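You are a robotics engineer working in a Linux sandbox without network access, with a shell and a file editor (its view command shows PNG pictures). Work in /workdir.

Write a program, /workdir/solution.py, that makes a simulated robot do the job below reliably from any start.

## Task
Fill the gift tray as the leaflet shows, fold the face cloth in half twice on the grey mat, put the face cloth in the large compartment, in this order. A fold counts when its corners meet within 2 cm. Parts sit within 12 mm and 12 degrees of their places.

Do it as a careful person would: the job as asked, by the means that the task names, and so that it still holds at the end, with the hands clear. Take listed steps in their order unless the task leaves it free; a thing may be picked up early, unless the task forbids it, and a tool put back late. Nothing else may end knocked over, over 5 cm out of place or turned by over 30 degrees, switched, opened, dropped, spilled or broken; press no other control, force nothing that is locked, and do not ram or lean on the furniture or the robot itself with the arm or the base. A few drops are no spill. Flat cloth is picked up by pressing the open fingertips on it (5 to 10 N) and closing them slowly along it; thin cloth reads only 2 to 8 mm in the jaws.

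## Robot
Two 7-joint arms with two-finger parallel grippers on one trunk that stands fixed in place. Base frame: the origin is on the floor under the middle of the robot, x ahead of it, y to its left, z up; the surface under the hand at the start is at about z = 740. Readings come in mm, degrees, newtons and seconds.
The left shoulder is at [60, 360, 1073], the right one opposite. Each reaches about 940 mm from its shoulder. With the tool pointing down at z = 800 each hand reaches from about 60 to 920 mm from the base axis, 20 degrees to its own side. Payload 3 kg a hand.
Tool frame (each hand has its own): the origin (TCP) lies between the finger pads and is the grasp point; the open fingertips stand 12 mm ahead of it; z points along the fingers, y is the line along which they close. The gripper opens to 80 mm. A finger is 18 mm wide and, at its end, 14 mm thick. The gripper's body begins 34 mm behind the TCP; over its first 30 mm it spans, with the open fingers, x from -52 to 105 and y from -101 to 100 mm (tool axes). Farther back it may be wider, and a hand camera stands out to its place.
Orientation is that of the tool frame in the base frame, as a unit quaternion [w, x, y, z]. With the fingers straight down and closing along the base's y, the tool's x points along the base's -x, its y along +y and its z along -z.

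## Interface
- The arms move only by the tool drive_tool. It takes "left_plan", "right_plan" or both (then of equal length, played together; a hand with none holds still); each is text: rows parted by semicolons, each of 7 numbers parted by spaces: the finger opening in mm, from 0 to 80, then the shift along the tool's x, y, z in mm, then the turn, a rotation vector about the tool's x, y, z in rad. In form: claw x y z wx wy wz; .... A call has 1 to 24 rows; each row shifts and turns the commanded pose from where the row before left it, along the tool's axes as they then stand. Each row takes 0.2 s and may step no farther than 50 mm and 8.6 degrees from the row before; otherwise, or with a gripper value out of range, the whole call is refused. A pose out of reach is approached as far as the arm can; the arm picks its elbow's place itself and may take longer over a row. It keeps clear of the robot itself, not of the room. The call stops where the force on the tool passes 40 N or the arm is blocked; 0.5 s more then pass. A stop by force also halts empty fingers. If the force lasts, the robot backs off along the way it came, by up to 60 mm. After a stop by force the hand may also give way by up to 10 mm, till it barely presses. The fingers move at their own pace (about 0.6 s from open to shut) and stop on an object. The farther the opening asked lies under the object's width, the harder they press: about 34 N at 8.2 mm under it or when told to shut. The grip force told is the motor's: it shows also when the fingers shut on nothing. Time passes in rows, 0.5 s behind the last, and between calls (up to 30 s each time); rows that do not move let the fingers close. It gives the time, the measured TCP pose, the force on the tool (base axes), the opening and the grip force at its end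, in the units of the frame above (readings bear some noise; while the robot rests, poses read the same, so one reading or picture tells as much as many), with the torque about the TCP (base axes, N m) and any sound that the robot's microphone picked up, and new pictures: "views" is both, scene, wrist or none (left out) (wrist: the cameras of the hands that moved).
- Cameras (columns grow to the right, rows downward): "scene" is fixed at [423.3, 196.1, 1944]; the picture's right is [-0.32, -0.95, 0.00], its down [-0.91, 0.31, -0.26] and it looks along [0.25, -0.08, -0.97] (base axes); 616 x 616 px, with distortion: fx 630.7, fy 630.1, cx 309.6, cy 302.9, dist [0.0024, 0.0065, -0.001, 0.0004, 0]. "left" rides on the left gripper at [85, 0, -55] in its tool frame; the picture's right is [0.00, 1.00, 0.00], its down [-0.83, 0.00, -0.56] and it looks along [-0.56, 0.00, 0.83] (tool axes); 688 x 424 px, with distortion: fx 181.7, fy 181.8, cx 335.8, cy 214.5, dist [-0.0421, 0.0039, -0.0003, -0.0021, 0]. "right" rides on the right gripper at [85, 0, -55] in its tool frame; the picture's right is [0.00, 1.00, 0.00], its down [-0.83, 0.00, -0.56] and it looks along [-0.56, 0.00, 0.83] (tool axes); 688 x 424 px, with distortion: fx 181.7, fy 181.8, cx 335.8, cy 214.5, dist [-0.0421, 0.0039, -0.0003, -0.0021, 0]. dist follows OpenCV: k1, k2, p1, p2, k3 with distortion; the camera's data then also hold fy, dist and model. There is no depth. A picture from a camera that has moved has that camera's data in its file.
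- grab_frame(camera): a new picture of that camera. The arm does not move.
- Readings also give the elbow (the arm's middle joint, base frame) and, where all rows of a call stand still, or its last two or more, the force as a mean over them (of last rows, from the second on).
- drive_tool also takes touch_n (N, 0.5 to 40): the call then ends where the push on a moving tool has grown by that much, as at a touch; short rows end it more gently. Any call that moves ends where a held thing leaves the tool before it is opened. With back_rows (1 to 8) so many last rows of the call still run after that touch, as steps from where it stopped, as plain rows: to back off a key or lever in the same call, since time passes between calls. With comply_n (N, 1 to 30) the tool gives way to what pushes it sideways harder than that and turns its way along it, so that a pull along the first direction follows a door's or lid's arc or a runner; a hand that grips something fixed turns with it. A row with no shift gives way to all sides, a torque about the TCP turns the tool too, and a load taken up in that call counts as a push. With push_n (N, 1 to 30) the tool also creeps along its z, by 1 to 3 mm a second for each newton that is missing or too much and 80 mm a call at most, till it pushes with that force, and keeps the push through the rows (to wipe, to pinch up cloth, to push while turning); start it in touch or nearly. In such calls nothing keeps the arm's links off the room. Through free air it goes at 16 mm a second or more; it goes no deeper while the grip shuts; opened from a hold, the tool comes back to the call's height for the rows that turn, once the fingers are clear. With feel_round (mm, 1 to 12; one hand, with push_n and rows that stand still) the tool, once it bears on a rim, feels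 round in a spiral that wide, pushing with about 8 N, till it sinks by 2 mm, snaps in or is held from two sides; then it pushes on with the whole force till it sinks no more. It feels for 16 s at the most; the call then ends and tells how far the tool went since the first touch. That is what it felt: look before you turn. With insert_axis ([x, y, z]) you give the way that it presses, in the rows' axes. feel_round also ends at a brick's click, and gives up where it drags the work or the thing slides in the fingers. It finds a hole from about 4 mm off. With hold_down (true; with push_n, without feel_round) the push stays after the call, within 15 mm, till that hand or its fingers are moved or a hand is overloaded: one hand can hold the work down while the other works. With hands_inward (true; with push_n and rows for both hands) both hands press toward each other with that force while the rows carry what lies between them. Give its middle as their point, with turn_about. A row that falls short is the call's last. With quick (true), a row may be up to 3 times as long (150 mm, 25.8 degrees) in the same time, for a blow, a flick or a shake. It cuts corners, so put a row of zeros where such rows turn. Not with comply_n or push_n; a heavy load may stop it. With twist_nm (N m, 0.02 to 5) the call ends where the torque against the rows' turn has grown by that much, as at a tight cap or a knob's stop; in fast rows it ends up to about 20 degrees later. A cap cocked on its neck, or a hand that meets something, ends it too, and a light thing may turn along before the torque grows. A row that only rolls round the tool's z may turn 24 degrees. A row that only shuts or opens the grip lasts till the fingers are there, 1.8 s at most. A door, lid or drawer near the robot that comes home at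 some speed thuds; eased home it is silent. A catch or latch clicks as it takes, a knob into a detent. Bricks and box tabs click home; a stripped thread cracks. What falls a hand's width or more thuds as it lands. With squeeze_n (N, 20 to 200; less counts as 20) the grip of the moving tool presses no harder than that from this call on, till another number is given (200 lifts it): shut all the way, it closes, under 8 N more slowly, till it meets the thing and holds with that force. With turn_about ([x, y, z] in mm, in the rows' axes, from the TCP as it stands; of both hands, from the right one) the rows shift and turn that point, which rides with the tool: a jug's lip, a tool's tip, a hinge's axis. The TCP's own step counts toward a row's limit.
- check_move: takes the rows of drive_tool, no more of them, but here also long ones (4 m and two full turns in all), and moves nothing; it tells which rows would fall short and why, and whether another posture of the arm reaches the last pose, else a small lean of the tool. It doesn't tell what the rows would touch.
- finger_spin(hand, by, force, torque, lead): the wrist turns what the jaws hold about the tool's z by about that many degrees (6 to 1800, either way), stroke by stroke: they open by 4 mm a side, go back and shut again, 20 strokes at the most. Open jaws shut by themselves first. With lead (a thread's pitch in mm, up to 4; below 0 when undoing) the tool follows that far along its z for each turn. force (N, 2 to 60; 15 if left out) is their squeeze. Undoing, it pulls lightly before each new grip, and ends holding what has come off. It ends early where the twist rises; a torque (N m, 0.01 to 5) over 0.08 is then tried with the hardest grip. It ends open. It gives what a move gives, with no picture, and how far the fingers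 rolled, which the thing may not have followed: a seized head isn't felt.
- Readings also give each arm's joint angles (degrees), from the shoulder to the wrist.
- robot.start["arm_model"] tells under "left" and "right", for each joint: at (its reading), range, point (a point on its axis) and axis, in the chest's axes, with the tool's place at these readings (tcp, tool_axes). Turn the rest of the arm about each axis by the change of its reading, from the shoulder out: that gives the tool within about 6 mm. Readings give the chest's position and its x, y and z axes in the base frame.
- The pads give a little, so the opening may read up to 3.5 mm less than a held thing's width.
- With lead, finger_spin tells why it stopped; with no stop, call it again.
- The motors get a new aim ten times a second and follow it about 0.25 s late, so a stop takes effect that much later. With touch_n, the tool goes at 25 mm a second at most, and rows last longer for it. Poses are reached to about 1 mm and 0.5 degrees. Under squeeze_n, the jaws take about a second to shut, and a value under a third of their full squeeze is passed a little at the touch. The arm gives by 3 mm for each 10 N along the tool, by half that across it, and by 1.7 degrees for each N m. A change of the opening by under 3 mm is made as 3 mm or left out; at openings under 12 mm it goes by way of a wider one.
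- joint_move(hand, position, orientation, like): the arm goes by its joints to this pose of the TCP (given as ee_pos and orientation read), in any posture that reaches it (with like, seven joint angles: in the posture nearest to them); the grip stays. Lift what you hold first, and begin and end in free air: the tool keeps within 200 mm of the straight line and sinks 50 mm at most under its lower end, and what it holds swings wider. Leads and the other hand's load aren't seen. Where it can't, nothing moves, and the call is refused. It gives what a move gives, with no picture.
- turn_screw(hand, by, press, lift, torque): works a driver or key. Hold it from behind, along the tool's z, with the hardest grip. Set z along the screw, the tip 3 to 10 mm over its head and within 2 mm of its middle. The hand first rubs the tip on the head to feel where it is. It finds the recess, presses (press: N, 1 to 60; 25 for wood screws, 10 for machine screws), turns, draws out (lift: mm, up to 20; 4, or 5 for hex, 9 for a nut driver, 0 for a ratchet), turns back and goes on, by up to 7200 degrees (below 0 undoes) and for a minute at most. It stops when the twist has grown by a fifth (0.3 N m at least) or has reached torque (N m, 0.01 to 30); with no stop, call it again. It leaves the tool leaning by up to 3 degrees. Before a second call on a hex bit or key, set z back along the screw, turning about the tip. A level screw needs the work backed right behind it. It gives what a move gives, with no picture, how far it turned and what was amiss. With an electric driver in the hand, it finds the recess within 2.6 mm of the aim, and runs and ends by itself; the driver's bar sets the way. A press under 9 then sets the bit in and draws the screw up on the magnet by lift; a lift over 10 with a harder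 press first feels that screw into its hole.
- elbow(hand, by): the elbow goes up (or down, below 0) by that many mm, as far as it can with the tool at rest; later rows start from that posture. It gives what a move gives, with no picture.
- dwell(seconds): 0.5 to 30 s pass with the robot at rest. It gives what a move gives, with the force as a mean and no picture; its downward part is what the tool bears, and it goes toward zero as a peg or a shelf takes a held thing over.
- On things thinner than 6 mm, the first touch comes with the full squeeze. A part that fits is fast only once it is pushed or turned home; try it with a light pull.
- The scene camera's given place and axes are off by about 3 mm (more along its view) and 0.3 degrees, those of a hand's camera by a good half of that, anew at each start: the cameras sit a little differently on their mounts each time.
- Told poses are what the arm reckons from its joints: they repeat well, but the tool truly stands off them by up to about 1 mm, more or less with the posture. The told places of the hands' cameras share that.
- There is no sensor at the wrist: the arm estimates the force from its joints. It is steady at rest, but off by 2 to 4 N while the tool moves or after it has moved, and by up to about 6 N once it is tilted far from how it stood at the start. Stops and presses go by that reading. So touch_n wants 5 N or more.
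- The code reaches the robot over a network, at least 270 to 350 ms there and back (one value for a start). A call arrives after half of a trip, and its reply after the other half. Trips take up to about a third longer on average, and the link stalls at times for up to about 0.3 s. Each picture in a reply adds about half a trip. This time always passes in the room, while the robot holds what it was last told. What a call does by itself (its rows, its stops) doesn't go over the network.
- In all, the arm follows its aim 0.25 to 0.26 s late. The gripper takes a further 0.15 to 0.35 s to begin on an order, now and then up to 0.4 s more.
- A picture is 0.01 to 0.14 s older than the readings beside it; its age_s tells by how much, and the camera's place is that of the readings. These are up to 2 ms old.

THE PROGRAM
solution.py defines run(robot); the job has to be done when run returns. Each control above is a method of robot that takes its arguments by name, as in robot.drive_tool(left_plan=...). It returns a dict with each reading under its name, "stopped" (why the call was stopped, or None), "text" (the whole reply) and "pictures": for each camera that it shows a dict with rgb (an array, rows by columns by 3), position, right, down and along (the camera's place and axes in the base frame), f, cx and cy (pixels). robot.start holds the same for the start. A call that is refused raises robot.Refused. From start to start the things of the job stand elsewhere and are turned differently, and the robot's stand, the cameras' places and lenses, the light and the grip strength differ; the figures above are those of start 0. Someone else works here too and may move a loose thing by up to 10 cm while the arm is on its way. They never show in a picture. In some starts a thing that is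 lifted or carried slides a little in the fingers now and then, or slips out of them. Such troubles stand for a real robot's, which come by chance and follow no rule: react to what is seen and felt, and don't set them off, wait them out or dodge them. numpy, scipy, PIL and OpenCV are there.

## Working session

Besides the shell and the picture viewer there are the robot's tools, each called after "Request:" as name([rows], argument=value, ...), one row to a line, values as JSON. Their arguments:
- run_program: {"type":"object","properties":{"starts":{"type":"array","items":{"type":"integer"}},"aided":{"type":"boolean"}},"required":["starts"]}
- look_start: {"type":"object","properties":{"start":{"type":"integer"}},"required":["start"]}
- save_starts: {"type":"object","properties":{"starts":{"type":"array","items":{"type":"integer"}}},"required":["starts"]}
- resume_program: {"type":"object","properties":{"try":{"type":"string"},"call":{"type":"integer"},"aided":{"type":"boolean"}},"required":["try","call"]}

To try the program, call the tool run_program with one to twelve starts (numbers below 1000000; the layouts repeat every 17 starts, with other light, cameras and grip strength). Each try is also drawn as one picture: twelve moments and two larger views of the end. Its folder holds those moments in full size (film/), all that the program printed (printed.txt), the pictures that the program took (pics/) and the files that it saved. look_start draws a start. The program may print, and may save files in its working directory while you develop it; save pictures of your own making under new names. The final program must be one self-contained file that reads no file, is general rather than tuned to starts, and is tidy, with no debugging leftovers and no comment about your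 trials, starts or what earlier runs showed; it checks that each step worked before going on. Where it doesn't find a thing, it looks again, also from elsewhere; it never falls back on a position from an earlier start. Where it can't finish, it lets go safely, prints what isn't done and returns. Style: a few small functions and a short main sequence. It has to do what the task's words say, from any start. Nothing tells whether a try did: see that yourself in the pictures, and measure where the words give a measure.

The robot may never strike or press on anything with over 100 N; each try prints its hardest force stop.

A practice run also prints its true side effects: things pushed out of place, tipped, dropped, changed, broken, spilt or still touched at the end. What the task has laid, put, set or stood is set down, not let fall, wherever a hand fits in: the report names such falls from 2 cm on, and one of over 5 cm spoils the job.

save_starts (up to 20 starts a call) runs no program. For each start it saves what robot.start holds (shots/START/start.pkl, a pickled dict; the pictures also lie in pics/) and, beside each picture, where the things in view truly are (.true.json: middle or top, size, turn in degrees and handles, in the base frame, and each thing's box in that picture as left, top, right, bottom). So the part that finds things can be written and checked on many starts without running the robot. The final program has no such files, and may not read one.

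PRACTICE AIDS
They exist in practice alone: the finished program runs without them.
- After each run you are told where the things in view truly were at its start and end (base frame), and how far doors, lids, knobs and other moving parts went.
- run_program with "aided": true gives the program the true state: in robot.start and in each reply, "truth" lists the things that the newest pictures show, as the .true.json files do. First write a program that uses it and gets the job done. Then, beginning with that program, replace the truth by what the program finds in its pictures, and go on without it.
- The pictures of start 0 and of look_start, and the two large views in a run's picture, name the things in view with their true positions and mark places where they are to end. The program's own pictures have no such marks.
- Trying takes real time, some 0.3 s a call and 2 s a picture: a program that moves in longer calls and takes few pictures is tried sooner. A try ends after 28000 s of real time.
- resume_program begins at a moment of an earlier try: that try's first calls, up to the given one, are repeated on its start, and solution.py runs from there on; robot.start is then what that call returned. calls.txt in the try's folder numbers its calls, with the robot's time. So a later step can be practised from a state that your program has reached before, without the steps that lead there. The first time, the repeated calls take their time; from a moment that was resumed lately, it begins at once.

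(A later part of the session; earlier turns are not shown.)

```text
truly, at the start (base frame, mm): soap dish middle [870.0, 426.0, 752.0], turned -58.0 degrees; gift soap middle [736.0, 364.0, 752.0], turned -3.0 degrees; lip balm stick middle [582.0, 407.0, 770.0], turned -60.0 degrees; face cloth middle [677.0, 124.0, 764.0], its own corners [[686.0, 186.0, 746.0], [627.0, 113.0, 745.0], [721.0, -12.0, 745.0], [746.0, 189.0, 745.0]], 32% lying open; grey mat top [705.0, 90.0, 742.0], turned -90.0 degrees; large compartment top [628.0, -225.0, 746.0], turned -90.0 degrees; thumb nut middle [545.0, 695.0, 748.0], turned -90.0 degrees; gift tray middle [675.0, -225.0, 754.0], turned -90.0 degrees; side wall middle [627.0, 532.0, 768.0], turned -90.0 degrees; brown mailer left inner wall middle [630.0, -454.0, 741.0], turned to -0.0 degrees (shut 90.0, open 0.0)
truly, at the end (base frame, mm): soap dish middle [769.0, -205.0, 758.0], turned -90.0 degrees; gift soap middle [768.0, -206.0, 774.0], turned -91.0 degrees; lip balm stick middle [768.0, -291.0, 776.0], turned -61.0 degrees; face cloth middle [630.0, -228.0, 759.0], its own corners [[568.0, -166.0, 771.0], [576.0, -151.0, 762.0], [570.0, -161.0, 755.0], [573.0, -164.0, 749.0]], 27% lying open; grey mat top [705.0, 90.0, 742.0], turned -90.0 degrees; large compartment top [627.0, -225.0, 746.0], turned -90.0 degrees; side wall middle [628.0, 532.0, 768.0], turned -90.0 degrees; side wall middle [672.0, 544.0, 768.0], turned -89.0 degrees; brown mailer left wall top middle [630.0, -485.0, 741.0], turned to -0.0 degrees (shut 90.0, open 0.0); brown mailer left inner wall middle [630.0, -454.0, 741.0], turned to -0.0 degrees (shut 90.0, open 0.0); long divider middle [718.0, 532.0, 768.0], turned -90.0 degrees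; brown mailer left outer wall middle [630.0, -517.0, 741.0], turned to -0.0 degrees (shut 90.0, open 0.0); brown mailer left front ear middle [550.0, -528.0, 741.0], turned to -0.0 degrees (shut 90.0, open 0.0); board holder middle [695.0, 532.0, 749.0], turned -90.0 degrees; brown mailer left back ear middle [709.0, -528.0, 741.0], turned to 0.0 degrees (shut 90.0, open 0.0); long divider middle [763.0, 532.0, 768.0], turned -90.0 degrees
truly, parts that move: brown mailer left inner wall turns from 90 (shut) to 0 (open) degrees: -0 at the start, -0 to -0 on the way, -0 at the end; brown mailer left wall top turns from 90 (shut) to 0 (open) degrees: -0 at the start, -0 to -0 on the way, -0 at the end; brown mailer left front ear turns from 90 (shut) to 0 (open) degrees: -0 at the start, -0 to -0 on the way, -0 at the end; brown mailer left back ear turns from 90 (shut) to 0 (open) degrees: 0 at the start, 0 to 0 on the way, 0 at the end; brown mailer left lid wing turns from 90 (shut) to 0 (open) degrees: 0 at the start, 0 to 0 on the way, 0 at the end; brown mailer left outer wall turns from 90 (shut) to 0 (open) degrees: -0 at the start, -0 to -0 on the way, -0 at the end; brown mailer front wall turns from 90 (shut) to 0 (open) degrees: 0 at the start, 0 to 0 on the way, 0 at the end; brown mailer back wall turns from 90 (shut) to 0 (open) degrees: -0 at the start, -0 to -0 on the way, -0 at the end
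ing left the tool; the commanded pose is now the measured one
G fold 8 [[2,2],[-1,8]] (0.1s)
G fold 26 [[2,-3],[4,10],[-2,-16]] (0.0s)
G short26 26 [[2,-3],[4,10],[-2,-16]] (0.0s)
G slide 21 [[3,4],[5,18],[-4,-2]] by [-0. 18.] (0.0s)
G short20 21 [[3,4],[5,18],[-4,-2]] (0.0s)
G slide 25 [[4,11],[7,25],[-3,8]] by [ 0. 13.] (0.0s)
G short17 25 [[4,11],[7,25],[-3,8]] (0.0s)
Starting over with the face cloth: the corners of the second fold do not meet
Looking again: the face cloth is not in the fingers
Starting over with the face cloth: stopped in row 12 (right hand): the held thing left the tool; the commanded pose is now the mea
G fold 10 [[-1,1],[-6,9]] (0.1s)
G fold 15 [[-2,0],[4,11],[2,-4]] (0.0s)
G short16 15 [[-2,0],[4,11],[2,-4]] (0.0s)
G short19 18 [[-4,0],[2,7],[-5,-10]] (0.0s)
G slide 17 [[-3,3],[3,13],[-5,-2]] by [-0. 12.] (0.0s)
G short16 17 [[-3,3],[3,13],[-5,-2]] (0.0s)
Done.
REAL 3504

start 205: the program ran to its end; ended at 1057 s after 475 calls; force stops 0; side effects: none; picture: runs/040_start205/film.png
truly, at the start (base frame, mm): soap dish middle [617.0, 251.0, 752.0], turned 155.0 degrees; gift soap middle [502.0, 270.0, 752.0], turned 153.0 degrees; lip balm stick middle [773.0, 238.0, 770.0], turned -96.0 degrees; face cloth middle [685.0, -49.0, 763.0], its own corners [[700.0, 23.0, 748.0], [628.0, -42.0, 745.0], [690.0, -184.0, 745.0], [762.0, 5.0, 745.0]], 32% lying open; grey mat top [655.0, -10.0, 742.0], turned -90.0 degrees; large compartment top [578.0, -325.0, 746.0], turned -90.0 degrees; gift tray middle [625.0, -325.0, 754.0], turned -90.0 degrees; side wall middle [622.0, 432.0, 768.0], turned -90.0 degrees; side wall middle [577.0, 432.0, 768.0], turned -90.0 degrees; long divider middle [667.0, 432.0, 768.0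], turned -90.0 degrees; long divider middle [712.0, 432.0, 768.0], turned -90.0 degrees; board holder middle [645.0, 432.0, 749.0], turned -90.0 degrees; gift tray leaflet middle [940.0, -109.0, 873.0], turned -93.0 degrees; brown mailer left inner wall middle [580.0, -554.0, 741.0], turned to -0.0 degrees (shut 90.0, open 0.0); brown mailer left wall top middle [580.0, -585.0, 741.0], turned to -0.0 degrees (shut 90.0, open 0.0); brown mailer left outer wall middle [580.0, -617.0, 741.0], turned to -0.0 degrees (shut 90.0, open 0.0)
truly, at the end (base frame, mm): soap dish middle [719.0, -306.0, 758.0], turned 90.0 degrees; gift soap middle [718.0, -305.0, 774.0], turned 90.0 degrees; lip balm stick middle [719.0, -391.0, 776.0], turned -34.0 degrees; face cloth middle [578.0, -334.0, 759.0], its own corners [[512.0, -274.0, 749.0], [514.0, -272.0, 754.0], [512.0, -266.0, 760.0], [516.0, -280.0, 775.0]], 27% lying open; grey mat top [655.0, -10.0, 742.0], turned -90.0 degrees; large compartment top [578.0, -325.0, 746.0], turned -90.0 degrees; side wall middle [622.0, 432.0, 768.0], turned -90.0 degrees; side wall middle [577.0, 432.0, 768.0], turned -90.0 degrees; long divider middle [667.0, 432.0, 768.0], turned -90.0 degrees; long divider middle [712.0, 432.0, 768.0], turned -90.0 degrees; board holder middle [645.0, 432.0, 749.0], turned -90.0 degrees; brown mailer left inner wall middle [580.0, -554.0, 741.0], turned to -0.0 degrees (shut 90.0, open 0.0); brown mailer left wall top middle [580.0, -585.0, 741.0], turned to -0.0 degrees (shut 90.0, open 0.0); gift tray middle [625.0, -325.0, 754.0], turned -90.0 degrees; brown mailer left outer wall middle [580.0, -617.0, 741.0], turned to -0.0 degrees (shut 90.0, open 0.0); thumb nut middle [495.0, 595.0, 748.0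], turned -90.0 degrees
truly, parts that move: brown mailer left inner wall turns from 90 (shut) to 0 (open) degrees: -0 at the start, -0 to -0 on the way, -0 at the end; brown mailer left wall top turns from 90 (shut) to 0 (open) degrees: -0 at the start, -0 to -0 on the way, -0 at the end; brown mailer left outer wall turns from 90 (shut) to 0 (open) degrees: -0 at the start, -0 to -0 on the way, -0 at the end; brown mailer left back ear turns from 90 (shut) to 0 (open) degrees: 0 at the start, 0 to 0 on the way, 0 at the end; brown mailer left lid wing turns from 90 (shut) to 0 (open) degrees: 0 at the start, 0 to 0 on the way, 0 at the end; brown mailer left front ear turns from 90 (shut) to 0 (open) degrees: -0 at the start, -0 to -0 on the way, -0 at the end; brown mailer back wall turns from 90 (shut) to 0 (open) degrees: -0 at the start, -0 to -0 on the way, -0 at the end; brown mailer lid turns from 90 (shut) to 0 (open) degrees: -0 at the start, -0 to -0 on the way, -0 at the end
Looking again: the hand did not get to the soap dish
Looking again: stopped in row 5 (left hand): the held thing left the tool; the commanded pose is now the measured one
Looking again: stopped in row 6 (left hand): the held thing left the tool; the commanded pose is now the measured one
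G fold 31 [[0,2],[-27,17]] (0.1s)
G slide 10 [[0,2],[-1,10]] by [24.  0.] (0.0s)
G fold 11 [[1,2],[-1,6],[2,-5]] (0.1s)
G short13 11 [[1,2],[-1,6],[2,-5]] (0.0s)
G short16 14 [[2,2],[0,8],[4,-6]] (0.0s)
Done.
REAL 1861

start 206: the program ran to its end; ended at 744 s after 333 calls; force stops 0; side effects: none; picture: runs/040_start206/film.png
truly, at the start (base frame, mm): soap dish middle [806.0, 407.0, 752.0], turned -154.0 degrees; gift soap middle [502.0, 398.0, 752.0], turned 93.0 degrees; lip balm stick middle [610.0, 352.0, 770.0], turned -97.0 degrees; face cloth middle [652.0, 39.0, 764.0], its own corners [[669.0, 112.0, 749.0], [605.0, 48.0, 745.0], [676.0, -91.0, 745.0], [729.0, 98.0, 745.0]], 31% lying open; grey mat top [655.0, 90.0, 742.0], turned -90.0 degrees; large compartment top [578.0, -225.0, 746.0], turned -90.0 degrees; gift tray middle [625.0, -225.0, 754.0], turned -90.0 degrees; side wall middle [577.0, 532.0, 768.0], turned -90.0 degrees; side wall middle [622.0, 532.0, 768.0], turned -90.0 degrees; long divider middle [667.0, 532.0, 768.0], turned -90.0 degrees; board holder middle [645.0, 532.0, 749.0], turned -90.0 degrees; long divider middle [712.0, 532.0, 768.0], turned -90.0 degrees; brown mailer left inner wall middle [580.0, -454.0, 741.0], turned to -0.0 degrees (shut 90.0, open 0.0); brown mailer left wall top middle [580.0, -485.0, 741.0], turned to -0.0 degrees (shut 90.0, open 0.0)
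truly, at the end (base frame, mm): soap dish middle [719.0, -207.0, 758.0], turned -90.0 degrees; gift soap middle [720.0, -205.0, 774.0], turned 90.0 degrees; lip balm stick middle [719.0, -291.0, 776.0], turned -97.0 degrees; face cloth middle [582.0, -232.0, 759.0], its own corners [[516.0, -170.0, 749.0], [522.0, -168.0, 754.0], [523.0, -163.0, 760.0], [517.0, -175.0, 772.0]], 26% lying open; grey mat top [655.0, 90.0, 742.0], turned -90.0 degrees; large compartment top [578.0, -225.0, 746.0], turned -90.0 degrees; side wall middle [622.0, 532.0, 768.0], turned -90.0 degrees; side wall middle [577.0, 532.0, 768.0], turned -90.0 degrees; long divider middle [667.0, 532.0, 768.0], turned -90.0 degrees; long divider middle [712.0, 532.0, 768.0], turned -90.0 degrees; brown mailer left wall top middle [580.0, -485.0, 741.0], turned to -0.0 degrees (shut 90.0, open 0.0); brown mailer left inner wall middle [580.0, -454.0, 741.0], turned to -0.0 degrees (shut 90.0, open 0.0); board holder middle [645.0, 532.0, 749.0], turned -90.0 degrees; brown mailer left outer wall middle [580.0, -517.0, 741.0], turned to -0.0 degrees (shut 90.0, open 0.0); brown mailer left back ear middle [659.0, -528.0, 741.0], turned to 0.0 degrees (shut 90.0, open 0.0); brown mailer left front ear middle [500.0, -528.0, 741.0], turned to -0.0 degrees (shut 90.0, open 0.0)
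truly, parts that move: brown mailer left inner wall turns from 90 (shut) to 0 (open) degrees: -0 at the start, -0 to -0 on the way, -0 at the end; brown mailer left wall top turns from 90 (shut) to 0 (open) degrees: -0 at the start, -0 to -0 on the way, -0 at the end; brown mailer left outer wall turns from 90 (shut) to 0 (open) degrees: -0 at the start, -0 to -0 on the way, -0 at the end; brown mailer left front ear turns from 90 (shut) to 0 (open) degrees: -0 at the start, -0 to -0 on the way, -0 at the end; brown mailer left back ear turns from 90 (shut) to 0 (open) degrees: 0 at the start, 0 to 0 on the way, 0 at the end; brown mailer left lid wing turns from 90 (shut) to 0 (open) degrees: 0 at the start, 0 to 0 on the way, 0 at the end; brown mailer back wall turns from 90 (shut) to 0 (open) degrees: -0 at the start, -0 to -0 on the way, -0 at the end; brown mailer front wall turns from 90 (shut) to 0 (open) degrees: 0 at the start, 0 to 0 on the way, 0 at the end
G fold 10 [[3,3],[2,10]] (0.1s)
G fold 9 [[3,4],[3,5],[1,-4]] (0.0s)
G short10 9 [[3,4],[3,5],[1,-4]] (0.0s)
G short12 13 [[6,2],[7,7],[1,-5]] (0.0s)
Done.
REAL 1349

start 207: the program ran to its end; ended at 800 s after 350 calls; force stops 0; side effects: none; picture: runs/040_start207/film.png
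truly, at the start (base frame, mm): soap dish middle [930.0, 214.0, 752.0], turned 33.0 degrees; gift soap middle [511.0, 251.0, 752.0], turned -73.0 degrees; lip balm stick middle [644.0, 275.0, 770.0], turned 88.0 degrees; face cloth middle [663.0, -52.0, 764.0], its own corners [[683.0, 19.0, 749.0], [615.0, -43.0, 745.0], [661.0, -184.0, 745.0], [742.0, 0.0, 749.0]], 31% lying open; grey mat top [655.0, -10.0, 742.0], turned -90.0 degrees; large compartment top [578.0, -325.0, 746.0], turned -90.0 degrees; thumb nut middle [495.0, 595.0, 748.0], turned -90.0 degrees; gift tray middle [625.0, -325.0, 754.0], turned -90.0 degrees; side wall middle [577.0, 432.0, 768.0], turned -90.0 degrees; slab mould base middle [645.0, 700.0, 784.0], turned -90.0 degrees; short divider middle [555.0, 880.0, 768.0], turned 0.0 degrees; side wall middle [622.0, 432.0, 768.0], turned -90.0 degrees; short divider middle [555.0, 920.0, 768.0], turned 0.0 degrees; brown mailer left inner wall middle [580.0, -554.0, 741.0], turned to -0.0 degrees (shut 90.0, open 0.0); board holder middle [645.0, 432.0, 749.0], turned -90.0 degrees; board holder middle [555.0, 940.0, 749.0], turned 0.0 degrees
truly, at the end (base frame, mm): soap dish middle [717.0, -306.0, 758.0], turned -90.0 degrees; gift soap middle [718.0, -306.0, 774.0], turned -90.0 degrees; lip balm stick middle [720.0, -390.0, 776.0], turned 89.0 degrees; face cloth middle [586.0, -328.0, 759.0], its own corners [[522.0, -267.0, 749.0], [532.0, -256.0, 754.0], [534.0, -253.0, 759.0], [532.0, -263.0, 773.0]], 27% lying open; grey mat top [655.0, -10.0, 742.0], turned -90.0 degrees; large compartment top [578.0, -325.0, 746.0], turned -90.0 degrees; side wall middle [622.0, 432.0, 768.0], turned -90.0 degrees; side wall middle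 [577.0, 432.0, 768.0], turned -90.0 degrees; long divider middle [667.0, 432.0, 768.0], turned -90.0 degrees; long divider middle [712.0, 432.0, 768.0], turned -90.0 degrees; board holder middle [645.0, 432.0, 749.0], turned -90.0 degrees; brown mailer left inner wall middle [580.0, -554.0, 741.0], turned to -0.0 degrees (shut 90.0, open 0.0); brown mailer left wall top middle [580.0, -585.0, 741.0], turned to -0.0 degrees (shut 90.0, open 0.0); gift tray middle [625.0, -325.0, 754.0], turned -90.0 degrees; brown mailer left outer wall middle [580.0, -617.0, 741.0], turned to -0.0 degrees (shut 90.0, open 0.0); thumb nut middle [495.0, 595.0, 748.0], turned -90.0 degrees
truly, parts that move: brown mailer left inner wall turns from 90 (shut) to 0 (open) degrees: -0 at the start, -0 to -0 on the way, -0 at the end; brown mailer left wall top turns from 90 (shut) to 0 (open) degrees: -0 at the start, -0 to -0 on the way, -0 at the end; brown mailer left back ear turns from 90 (shut) to 0 (open) degrees: 0 at the start, 0 to 0 on the way, 0 at the end; brown mailer left lid wing turns from 90 (shut) to 0 (open) degrees: 0 at the start, 0 to 0 on the way, 0 at the end; brown mailer left outer wall turns from 90 (shut) to 0 (open) degrees: -0 at the start, -0 to -0 on the way, -0 at the end; brown mailer left front ear turns from 90 (shut) to 0 (open) degrees: -0 at the start, -0 to -0 on the way, -0 at the end; brown mailer back wall turns from 90 (shut) to 0 (open) degrees: -0 at the start, -0 to -0 on the way, -0 at the end; brown mailer front wall turns from 90 (shut) to 0 (open) degrees: 0 at the start, 0 to 0 on the way, 0 at the end
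G fold 12 [[3,2],[0,12]] (0.1s)
G fold 10 [[5,9],[5,9],[2,0]] (0.0s)
G short12 10 [[5,9],[5,9],[2,0]] (0.0s)
G short10 18 [[10,11],[12,14],[10,4]] (0.0s)
Done.
REAL 1513

start 208: the program ran to its end; ended at 966 s after 411 calls; force stops 0; side effects: none; picture: runs/040_start208/film.png
truly, at the start (base frame, mm): soap dish middle [788.0, 217.0, 752.0], turned -8.0 degrees; gift soap middle [633.0, 234.0, 752.0], turned 96.0 degrees; lip balm stick middle [593.0, 310.0, 770.0], turned 96.0 degrees; face cloth middle [763.0, 12.0, 763.0], its own corners [[795.0, 73.0, 748.0], [708.0, 30.0, 745.0], [721.0, -113.0, 745.0], [853.0, 44.0, 747.0]], 32% lying open; grey mat top [705.0, -10.0, 742.0], turned -90.0 degrees; large compartment top [628.0, -325.0, 746.0], turned -90.0 degrees; side wall middle [627.0, 432.0, 768.0], turned -90.0 degrees; gift tray middle [675.0, -325.0, 754.0], turned -90.0 degrees; side wall middle [672.0, 432.0, 768.0], turned -90.0 degrees; long divider middle [717.0, 432.0, 768.0], turned -90.0 degrees; board holder middle [695.0, 432.0, 749.0], turned -90.0 degrees; long divider middle [762.0, 432.0, 768.0], turned -90.0 degrees
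truly, at the end (base frame, mm): soap dish middle [770.0, -305.0, 758.0], turned -90.0 degrees; gift soap middle [770.0, -303.0, 774.0], turned 90.0 degrees; lip balm stick middle [769.0, -391.0, 776.0], turned 98.0 degrees; face cloth middle [633.0, -333.0, 758.0], its own corners [[571.0, -269.0, 749.0], [565.0, -278.0, 771.0], [565.0, -274.0, 763.0], [573.0, -262.0, 755.0]], 26% lying open; grey mat top [705.0, -10.0, 742.0], turned -90.0 degrees; large compartment top [628.0, -325.0, 746.0], turned -90.0 degrees; side wall middle [627.0, 432.0, 768.0], turned -90.0 degrees; side wall middle [672.0, 432.0, 768.0], turned -90.0 degrees; long divider middle [717.0, 432.0, 768.0], turned -90.0 degrees; board holder middle [695.0, 432.0, 749.0], turned -90.0 degrees; brown mailer left inner wall middle [630.0, -554.0, 741.0], turned to -0.0 degrees (shut 90.0, open 0.0); long divider middle [762.0, 432.0, 768.0], turned -90.0 degrees; brown mailer left wall top middle [630.0, -585.0, 741.0], turned to -0.0 degrees (shut 90.0, open 0.0); thumb nut middle [545.0, 595.0, 748.0], turned -90.0 degrees; brown mailer left outer wall middle [630.0, -617.0, 741.0], turned to -0.0 degrees (shut 90.0, open 0.0); gift tray middle [675.0, -325.0, 754.0], turned -90.0 degrees
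truly, parts that move: brown mailer left inner wall turns from 90 (shut) to 0 (open) degrees: -0 at the start, -0 to -0 on the way, -0 at the end; brown mailer left wall top turns from 90 (shut) to 0 (open) degrees: -0 at the start, -0 to -0 on the way, -0 at the end; brown mailer left back ear turns from 90 (shut) to 0 (open) degrees: 0 at the start, 0 to 0 on the way, 0 at the end; brown mailer left lid wing turns from 90 (shut) to 0 (open) degrees: 0 at the start, 0 to 0 on the way, 0 at the end; brown mailer left outer wall turns from 90 (shut) to 0 (open) degrees: -0 at the start, -0 to -0 on the way, -0 at the end; brown mailer left front ear turns from 90 (shut) to 0 (open) degrees: -0 at the start, -0 to -0 on the way, -0 at the end; brown mailer back wall turns from 90 (shut) to 0 (open) degrees: -0 at the start, -0 to -0 on the way, -0 at the end; brown mailer front wall turns from 90 (shut) to 0 (open) degrees: 0 at the start, 0 to 0 on the way, 0 at the end
Looking again: the face cloth is not in the fingers
G fold 10 [[-1,3],[0,10]] (0.1s)
G fold 10 [[-1,4],[-7,-1],[-5,-6]] (0.0s)
G short12 10 [[-1,4],[-7,-1],[-5,-6]] (0.0s)
G short17 17 [[2,7],[-6,-5],[-6,-9]] (0.0s)
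Done.
REAL 2110

start 209: the program ran to its end; ended at 852 s after 360 calls; force stops 0; side effects: none; picture: runs/040_start209/film.png
truly, at the start (base frame, mm): soap dish middle [756.0, 278.0, 752.0], turned -27.0 degrees; gift soap middle [552.0, 339.0, 752.0], turned -72.0 degrees; lip balm stick middle [653.0, 291.0, 770.0], turned 4.0 degrees; face cloth middle [719.0, 53.0, 763.0], its own corners [[731.0, 113.0, 749.0], [664.0, 43.0, 745.0], [739.0, -88.0, 745.0], [775.0, 110.0, 745.0]], 32% lying open; grey mat top [705.0, 40.0, 742.0], turned -90.0 degrees; large compartment top [628.0, -275.0, 746.0], turned -90.0 degrees; gift tray middle [675.0, -275.0, 754.0], turned -90.0 degrees; side wall middle [627.0, 482.0, 768.0], turned -90.0 degrees; side wall middle [672.0, 482.0, 768.0], turned -90.0 degrees; long divider middle [717.0, 482.0, 768.0], turned -90.0 degrees; board holder middle [695.0, 482.0, 749.0], turned -90.0 degrees; long divider middle [762.0, 482.0, 768.0], turned -90.0 degrees; brown mailer left inner wall middle [630.0, -504.0, 741.0], turned to -0.0 degrees (shut 90.0, open 0.0); gift tray leaflet middle [999.0, -35.0, 873.0], turned -90.0 degrees
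truly, at the end (base frame, mm): soap dish middle [769.0, -256.0, 758.0], turned 90.0 degrees; gift soap middle [769.0, -254.0, 774.0], turned -90.0 degrees; lip balm stick middle [769.0, -341.0, 776.0], turned 4.0 degrees; face cloth middle [634.0, -281.0, 759.0], its own corners [[581.0, -215.0, 755.0], [568.0, -219.0, 749.0], [566.0, -225.0, 771.0], [573.0, -212.0, 764.0]], 27% lying open; grey mat top [705.0, 40.0, 742.0], turned -90.0 degrees; large compartment top [628.0, -275.0, 746.0], turned -90.0 degrees; side wall middle [627.0, 482.0, 768.0], turned -90.0 degrees; side wall middle [672.0, 482.0, 768.0], turned -90.0 degrees; long divider middle [717.0, 482.0, 768.0], turned -90.0 degrees; brown mailer left inner wall middle [630.0, -504.0, 741.0], turned to -0.0 degrees (shut 90.0, open 0.0); brown mailer left wall top middle [630.0, -535.0, 741.0], turned to -0.0 degrees (shut 90.0, open 0.0); board holder middle [695.0, 482.0, 749.0], turned -90.0 degrees; long divider middle [762.0, 482.0, 768.0], turned -90.0 degrees; brown mailer left outer wall middle [630.0, -567.0, 741.0], turned to -0.0 degrees (shut 90.0, open 0.0); brown mailer left front ear middle [550.0, -578.0, 741.0], turned to -0.0 degrees (shut 90.0, open 0.0); brown mailer left back ear middle [709.0, -578.0, 741.0], turned to 0.0 degrees (shut 90.0, open 0.0)
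truly, parts that move: brown mailer left inner wall turns from 90 (shut) to 0 (open) degrees: -0 at the start, -0 to -0 on the way, -0 at the end; brown mailer left wall top turns from 90 (shut) to 0 (open) degrees: -0 at the start, -0 to -0 on the way, -0 at the end; brown mailer left outer wall turns from 90 (shut) to 0 (open) degrees: -0 at the start, -0 to -0 on the way, -0 at the end; brown mailer left back ear turns from 90 (shut) to 0 (open) degrees: 0 at the start, 0 to 0 on the way, 0 at the end; brown mailer left lid wing turns from 90 (shut) to 0 (open) degrees: 0 at the start, 0 to 0 on the way, 0 at the end; brown mailer left front ear turns from 90 (shut) to 0 (open) degrees: -0 at the start, -0 to -0 on the way, -0 at the end; brown mailer front wall turns from 90 (shut) to 0 (open) degrees: 0 at the start, 0 to 0 on the way, 0 at the end; brown mailer back wall turns from 90 (shut) to 0 (open) degrees: -0 at the start, -0 to -0 on the way, -0 at the end
G fold 14 [[13,7],[0,8]] (0.1s)
G slide 17 [[16,6],[0,8]] by [8. 0.] (0.0s)
G fold 16 [[15,7],[6,15],[4,3]] (0.1s)
G short16 16 [[15,7],[6,15],[4,3]] (0.0s)
G short16 18 [[13,4],[5,7],[-2,-6]] (0.0s)
Done.
REAL 1594
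```

```bash
cd /workdir && ls && ls dev src && cat dev/final.sh dev/build.sh && wc -l src/* && ls runs | tail -20
```

```text
dev
pics
runs
shots
solution.py
src
start0
dev:
base.py
build.sh
d_cloth_v21.py
dishstat.py
e1.py
e10.py
e11.py
e12.py
e13.py
e2.py
e3.py
e4.py
e5.py
e6.py
e7.py
e8.py
e9.py
ed.py
ev_c.py
ev_n.py
ev_q.py
ev_seat.py
ev_seat2.py
final.sh
final_033.py
gaps.py
hook.py
last.py
lg
m_all.py
m_cloth.py
m_flat.py
m_parts.py
m_x.py
m_x1.py
mont.py
off.py
pm.py
t1.py
t2.py
tm.py
tops.py
util.py
vm.py

src:
a_core.py
b_find.py
c_parts.py
d_cloth.py
e_main.py
#!/bin/sh
cd /workdir && python3 - <<'PY'
import glob,ast
text="\n\n\n".join(open(f).read().strip("\n") for f in sorted(glob.glob("src/[a-e]*.py")))+"\n"
ast.parse(text)
open("solution.py","w").write(text)
print(len(text.splitlines()),"lines; longest",max(map(len,text.splitlines())))
PY
#!/bin/sh
cd /workdir && cat src/[a-e]*.py dev/$1.py dev/hook.py > solution.py && python3 -c "import ast;ast.parse(open('solution.py').read())" && python3 -m pyflakes solution.py 2>/dev/null; true
  243 src/a_core.py
  153 src/b_find.py
  345 src/c_parts.py
  353 src/d_cloth.py
   37 src/e_main.py
 1131 total
034_start115
034_start116
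034_start117
035_start107
036_start107
037_start107
038_start107
039_start115
040_start109
040_start111
040_start200
040_start201
040_start202
040_start203
040_start204
040_start205
040_start206
040_start207
040_start208
040_start209
```

```bash
cd /workdir && cat src/a_core.py src/b_find.py
```

```text
"""Fill the gift tray, fold the face cloth twice on the mat and lay it in the tray.

Lengths are in mm and angles in degrees, all in the robot's base frame.
"""
from collections import namedtuple
from itertools import product

import cv2
import numpy as np
from scipy.optimize import least_squares
from scipy.spatial import cKDTree
from scipy.spatial.transform import Rotation as Rot

SIDE = {"left": 1, "right": -1}
TABLE, MAT_TOP, TRAVEL = 740.0, 742.0, 850.0
UP = np.array([0.0, 0.0, 1.0])
CLEAR_ROWS = 250  # the fingers show below this row of a wrist picture

# Hue from, hue to, saturation from, to, and brightness from, to, against the white table.
COLOURS = {
    "blue": (185, 228, 0.28, 1.0, 0.06, 9.0),
    "pink": (-25, 17, 0.13, 0.50, 0.30, 9.0),
    "yellow": (36, 60, 0.48, 1.0, 0.15, 9.0),
    "green": (66, 168, 0.07, 1.0, 0.08, 9.0),
    "grey": (175, 265, 0.05, 0.30, 0.12, 0.75),
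    "brown": (-20, 45, 0.14, 1.0, 0.0, 0.72),
}

Pose = namedtuple("Pose", "pos rot")


class Failed(Exception):
    """A step that could not be done."""


# ---------------------------------------------------------------- geometry

def vec(*parts):
    return np.hstack(parts).astype(float)


def norm(v):
    return np.linalg.norm(v, axis=-1)


def unit(v):
    return v / max(norm(v), 1e-9)


def grid(xs, ys):
    return np.stack(np.meshgrid(xs, ys, indexing="ij"), -1)


def raised(points, z):
    return np.insert(np.asarray(points, float), 2, z, axis=-1)


def turn(axis, degrees):
    return Rot.from_euler(axis, degrees, degrees=True)


def heading(v):
    return np.degrees(np.arctan2(v[1], v[0]))


def towards(yaw):
    return vec(np.cos(np.radians(yaw)), np.sin(np.radians(yaw)))


def wrap(angle, period=360):
    return (angle + period / 2) % period - period / 2


def down(yaw=0.0, lean=(0, 0)):
    """Fingers down, turned by yaw, their tips then swung along the vector lean."""
    return Rot.from_rotvec([lean[1], -lean[0], 0], degrees=True) * turn("z", yaw) * turn("y", 180)


def shoulder(hand):
    return vec(60, 360 * SIDE[hand], 1073)


def spare_reach(hand, pos, rot):
    """How much farther the arm could stretch from this pose of its tool."""
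    x, y, z = rot.inv().apply(shoulder(hand) - pos).T
    return 719 - np.hypot(z + 210, np.hypot(x, y) - 88)


def twist(hand, pos, rot):
    """How far the last joint stands from the middle of its range."""
    return angles(hand, rot)[0] - heading(pos - shoulder(hand)) + 45 * SIDE[hand]


def reachable(hand, pose, spare):
    return spare_reach(hand, *pose) > spare and abs(twist(hand, *pose)) < 152


# ---------------------------------------------------------------- robot

class View:
    """A wrist picture, undistorted and white-balanced."""

    def __init__(self, pic, white, offset=0):
        lens = np.array([[pic["f"], 0, pic["cx"]], [0, pic.get("fy", pic["f"]), pic["cy"]], [0, 0, 1]])
        rgb = cv2.undistort(pic["rgb"], lens, vec(pic.get("dist", np.zeros(5))))[:CLEAR_ROWS]
        self.rgb = cv2.GaussianBlur(np.float32(rgb / white), (0, 0), 0.9)
        self.hsv = cv2.cvtColor(self.rgb, cv2.COLOR_RGB2HSV)
        self.eye = vec(pic["position"]) + offset
        self.matrix = lens @ np.array([pic["right"], pic["down"], pic["along"]])

    def pixels(self, points):
        q = (points - self.eye) @ self.matrix.T
        return q[..., :2] / np.maximum(q[..., 2:], 1)

    def ground(self, pixels, z):
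        rays = np.c_[pixels, np.ones(len(pixels))] @ np.linalg.inv(self.matrix).T
        return self.eye + rays * (z - self.eye[2]) / np.minimum(rays[:, 2:], -1e-3)

    def inside(self, pixels):
        return np.all((pixels > 1) & (pixels < vec(self.hsv.shape[1::-1]) - 2), axis=-1)

    def mask(self, colour):
        h0, h1, s0, s1, v0, v1 = COLOURS[colour]
        h, s, v = cv2.split(self.hsv)
        hit = ((h - h0) % 360 < h1 - h0) & (s > s0) & (s <= s1) & (v > v0) & (v < v1)
        return cv2.medianBlur(np.uint8(hit), 3)

    def sample(self, image, points):
        """The image's values where these points show, NaN where they are out of sight."""
        pixels = self.pixels(points)
        seen = self.inside(pixels)
        u, v = np.moveaxis(np.where(seen[..., None], pixels, 0).round().astype(int), -1, 0)
        return np.where(seen, image[v, u], np.nan)


class Bot:
    """The robot, moved by way points in the base frame."""

    def __init__(self, robot):
        self.robot, self.state = robot, robot.start
        self.grip = {hand: 80.0 for hand in SIDE}
        self.white = {}
        self.mount = {hand: np.zeros(3) for hand in SIDE}  # how far each camera sits from its told place

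    def pos(self, hand):
        return vec(self.state[hand + "_ee_pos"])

    def rot(self, hand):
        return Rot.from_quat(np.roll(self.state[hand + "_orientation"], -1))

    def width(self, hand):
        return self.state[hand + "_grip_width"]

    def look(self, hand):
        pic = self.robot.grab_frame(camera=hand)["pictures"][hand]
        if hand not in self.white:
            band = cv2.blur(pic["rgb"], (5, 5))[100:CLEAR_ROWS].reshape(-1, 3)
            self.white[hand] = np.mean(band[band.min(1) >= np.percentile(band.min(1), 70)], axis=0)
        return View(pic, self.white[hand], self.rot(hand).apply(self.mount[hand]))

    def go(self, paths, step=45.0, still=0, **options):
        """Run hand -> [(pos, rot, opening), ...]; None keeps a value. Returns why it stopped."""
        now = {hand: (self.pos(hand), self.rot(hand), self.grip[hand]) for hand in paths}
        rows = {hand: [] for hand in paths}
        for points in zip(*paths.values()):
            goal = {hand: [old if new is None else new for old, new in zip(now[hand], (*point, None, None, None))]
                    for hand, point in zip(paths, points)}
            count = max(max(norm(goal[h][0] - now[h][0]) / step,
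                            norm(angles(h, goal[h][1]) - angles(h, now[h][1])) / 7) for h in paths)
            for hand in paths:
                rows[hand] += rows_between(hand, now[hand], goal[hand], max(1, int(np.ceil(count))))
            now = goal
        for hand in paths:
            self.grip[hand] = now[hand][2]
            rows[hand] += [f"{self.grip[hand]:.1f} 0 0 0 0 0 0"] * still
        for first in range(0, len(rows[hand]), 24):
            plans = {hand + "_plan": ";".join(rows[hand][first:first + 24]) for hand in paths}
            self.state = self.robot.drive_tool(**plans, **options)
            if self.state["stopped"] or "out of reach" in self.state["text"]:
                break
        return self.state["stopped"]

    def move(self, hand, pos=None, rot=None, opening=None, **options):
        return self.go({hand: [(pos, rot, opening)]}, **options)

    def reach(self, paths, **options):
        """Like go, but fails unless every hand gets to the end of its path."""
        stopped = self.go(paths, **options)
        if stopped or any(norm(self.pos(hand) - path[-1][0]) > 20 for hand, path in paths.items()):
            raise Failed(stopped or "a place was out of reach")

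    def travel(self, goals):
        """Take each empty hand to its (pos, rot, opening), going up first and over what is on the table."""
        def paths():
            return {hand: [(over(self.pos(hand)),), (over(pos), *rest), (pos,)] for hand, (pos, *rest) in goals.items()}

        self.park(*filter(self.twisted, goals))
        try:
            self.reach(paths())
        except Failed:
            if self.state["stopped"]:
                raise
            self.park(*SIDE)
            self.reach(paths())

    def twisted(self, hand):
        return any(abs(self.state[hand + "_joint angles"][joint]) > 75 for joint in (2, 4))

    def park(self, *hands):
        """Take the hands out of the way, with their elbows up and their wrists straight."""
        for hand in hands:
            spot = vec(610, 470 * SIDE[hand], 1020)
            if norm(self.pos(hand) - spot) > 60 or self.twisted(hand):
                if self.go({hand: [(over(self.pos(hand)),), (spot, down(), 80)]}):
                    raise Failed(self.state["stopped"])
                try:
                    self.state = self.robot.joint_move(hand=hand, position=spot.tolist(), orientation=[0, 0, 1, 0],
                                                       like=[-10, 5, 0, 125, 0, 50, -10])
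                except self.robot.Refused as reason:
                    raise Failed(reason)


def over(pos):
    return vec(pos[:2], max(pos[2], TRAVEL))


def angles(hand, rot):
    """The yaw and lean of down() for this orientation, the yaw within the wrist's range."""
    tips = rot.apply(UP)
    lean = unit(tips[:2]) * np.degrees(np.arccos(np.clip(-tips[2], -1, 1)))
    yaw = heading((down() * down(0, lean).inv() * rot).apply([-1, 0, 0]))
    return vec(wrap(yaw + 45 * SIDE[hand]) - 45 * SIDE[hand], lean)


def rows_between(hand, start, end, count):
    a, b = angles(hand, start[1]), angles(hand, end[1])
    rots = [down(x[0], x[1:]) for x in np.linspace(a, b, count + 1)]
    openings = np.linspace(start[2], end[2], count + 1)[1:]
    shift = (end[0] - start[0]) / count
    return [" ".join(f"{x:.5f}" for x in vec(opening, r0.inv().apply(shift), (r0.inv() * r1).as_rotvec()))
            for opening, r0, r1 in zip(openings, rots, rots[1:])]


# ---------------------------------------------------------------- finding rigid things

def prism(length, width, radius, heights):
    """Points on the edges of a box with rounded upright corners."""
    arcs = [(np.sign(d) * (vec(length, width) / 2 - radius) + radius * d)
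            for d in map(towards, np.arange(11.25, 360, 22.5))]
    return np.array([vec(p, z) for p in arcs for z in heights])


# hull: the coloured body; cap: a white piece that may hide some of it; seat: its place in the tray.
Thing = namedtuple("Thing", "name colour size hull cap seat", defaults=(None, None))
MAT = Thing("grey mat", "grey", vec(370, 380, 2), prism(370, 380, 0, [1]))
TRAY = Thing("gift tray", "brown", vec(288, 194, 28), prism(288, 194, 0, [-14, 14]))
DISH = Thing("soap dish", "blue", vec(96, 58, 24), np.r_[prism(96, 58, 7, [12]), prism(93, 55, 7, [-11])],
             seat=vec(94, 20.5, 4))
SOAP = Thing("gift soap", "pink", vec(72, 42, 24),
             np.r_[prism(72, 42, 4, [-9, 9]), prism(67, 37, 2, [-12, 12])], seat=vec(94, 20.5, 20))
BALM = Thing("lip balm", "yellow", vec(21, 21, 60), prism(20, 20, 10, [-30, 8]),
             cap=prism(21, 21, 10.5, [8, 30]), seat=vec(94, -65.5, 22))


def tilt(pose):
    return np.degrees(np.arccos(np.clip(pose.rot.apply(UP)[2], -1, 1)))


def yaw_of(pose):
    return heading(pose.rot.apply([1, 0, 0]))


def placed(pose, points):
    return pose.pos + pose.rot.apply(points)


def foot(thing, pose):
    return placed(pose, thing.hull)[:, 2].min()


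def outside(points, corners):
    """Distance of points from the convex hull of corners, below zero within it."""
    hull = corners[cv2.convexHull(np.float32(corners), returnPoints=False)[:, 0]]
    edges = np.roll(hull, -1, axis=0) - hull
    hull, edges = hull[norm(edges) > 1e-3], edges[norm(edges) > 1e-3]
    normals = edges[:, ::-1] * [1, -1] / norm(edges)[:, None]
    return np.max(points @ normals.T - np.sum(hull * normals, axis=1), axis=1)


def off_silhouette(view, thing, pose, pixels):
    """Distance of pixels from the coloured silhouette that the thing has in this pose."""
    gap = outside(pixels, view.pixels(placed(pose, thing.hull)))
    if thing.cap is not None and pose.rot.inv().apply(view.eye - pose.pos)[2] > thing.cap[:, 2].min():
        gap = np.maximum(gap, -outside(pixels, view.pixels(placed(pose, thing.cap))))
    return gap


Blob = namedtuple("Blob", "view middle outline filled")


def contours(mask):
    return cv2.findContours(np.uint8(mask), cv2.RETR_EXTERNAL, cv2.CHAIN_APPROX_NONE)[0]


def blobs(view, thing):
    """Patches of the thing's colour and size within reach; its deeper tone parts it from like neighbours."""
    found, mask = [], view.mask(thing.colour)
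    for saturation in (0, 0.73):
        for contour in contours(mask & (view.hsv[..., 1] > saturation)):
            outline, z = contour[:, 0].astype(float), TABLE + thing.size.min() / 2
            middle, sides, _ = cv2.minAreaRect(np.float32(view.ground(outline, z)[:, :2]))
            outline = outline[view.inside(outline)]
            fits = min(sides) > 0.35 * min(thing.size[:2]) and max(sides) < 1.3 * norm(thing.size) + 20
            if fits and len(outline) > 12 and 380 < middle[0] < 1000 and abs(middle[1]) < 650:
                filled = cv2.drawContours(np.zeros_like(mask), [contour], 0, 1, -1)
                found.append(Blob(view, vec(middle, z), outline[::1 + len(outline) // 90], filled))
                mask = mask & ~filled
    return found


def overlap(blob, thing, pose, blur):
    """How well a blob and the silhouette, grown by blur, cover each other, from 0 to 1."""
    corners = np.r_[blob.outline, blob.view.pixels(placed(pose, thing.hull))]
    pixels = grid(*np.linspace(corners.min(0) - 1, corners.max(0) + 1, 40).round().T).reshape(-1, 2)
    pixels = pixels[blob.view.inside(pixels)].astype(int)
    model = off_silhouette(blob.view, thing, pose, pixels) < blur
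    seen = blob.filled[pixels[:, 1], pixels[:, 0]] > 0
    return np.sum(model & seen) / max(np.sum(model | seen), 1)


def shows(view, thing, pose, share):
    """Whether the thing's colour fills this share of the silhouette that it has in this pose."""
    corners = view.pixels(placed(pose, thing.hull))
    pixels = grid(*np.linspace(corners.min(0), corners.max(0), 30).round().T).reshape(-1, 2)
    u, v = pixels[view.inside(pixels) & (off_silhouette(view, thing, pose, pixels) < 0)].astype(int).T
    return view.mask(thing.colour)[v, u].sum() >= share * len(u)


def fit(group, thing, guess, free):
    """Score and pose near guess that explain the blobs; free picks from x, y, z and the turns."""
    def pose_of(values):
        change = np.zeros(6)
        change[free] = values[:-1]
        return Pose(guess.pos + change[:3], Rot.from_rotvec(change[3:], degrees=True) * guess.rot)

    def errors(values):
        pose, blur = pose_of(values), values[-1]
        gaps = [off_silhouette(b.view, thing, pose, b.outline) + 0.5 - blur for b in group]
        return vec(*gaps, blur + blur ** 3 / 4, 0.01 * values, [min(0, foot(thing, pose) - TABLE)] * 40)

    values = np.zeros(len(free) + 1)
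    for loss in ("soft_l1", "cauchy"):
        values = least_squares(errors, values, loss=loss, x_scale=10, ftol=1e-3, max_nfev=20).x
    pose, blur = pose_of(values), np.clip(values[-1], -1.5, 1.5)
    rests = -4 < foot(thing, pose) - TABLE < 65
    return rests * np.mean([overlap(blob, thing, pose, blur) for blob in group]), pose


def best(scored):
    return max(scored, key=lambda pair: pair[0], default=(-np.inf, None))


def explain(group, thing, floor):
    """Score and pose of the thing, upright on the floor unless another pose fits clearly better."""
    middle = np.mean([blob.middle for blob in group], axis=0)
    stand = vec(middle[:2], floor + thing.size[2] / 2)
    score, pose = best(fit(group, thing, Pose(stand, turn("z", yaw)), [0, 1, 5]) for yaw in (0, 60, -60))
    if thing.seat is not None and len(group) > 1:
        fallen = [Pose(middle, turn(axes, [90, yaw]))
                  for axes, yaw in product(("xz", "yz"), (0, 120, 240)) if score < 0.85]
        other = best(fit(group, thing, guess, list(range(6))) for guess in [pose] + fallen)
        if thing is not BALM and tilt(other[1]) > 90:
            other = other[0], Pose(other[1].pos, other[1].rot * turn("x", 180))
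        differs = tilt(other[1]) > 6 or other[1].pos[2] > stand[2] + 3
        if differs and 1 - other[0] < 0.7 * (1 - score) - 0.02:
            return other
    return score, pose


def locate(views, thing, near=None, floor=TABLE):
    """The pose of the thing that best explains the views, or None."""
    seen = [blobs(view, thing) for view in views]
    tried, results = [], []
    for seed in sum(seen, []):
        if near is not None and norm((seed.middle - near)[:2]) > 130:
            continue
        if all(norm(seed.middle - other) > 20 for other in tried):
            tried.append(seed.middle)
            group = [min(found, key=lambda b: norm(b.middle - seed.middle)) for found in seen if found]
            group = [blob for blob in group if norm(blob.middle - seed.middle) < 70]
            score, pose = explain(group, thing, floor)
            results.append((score - 0.2 * (1 - len(group) / len(views)), pose))
    score, pose = best(results)
    return pose if score > 0.6 else None
```

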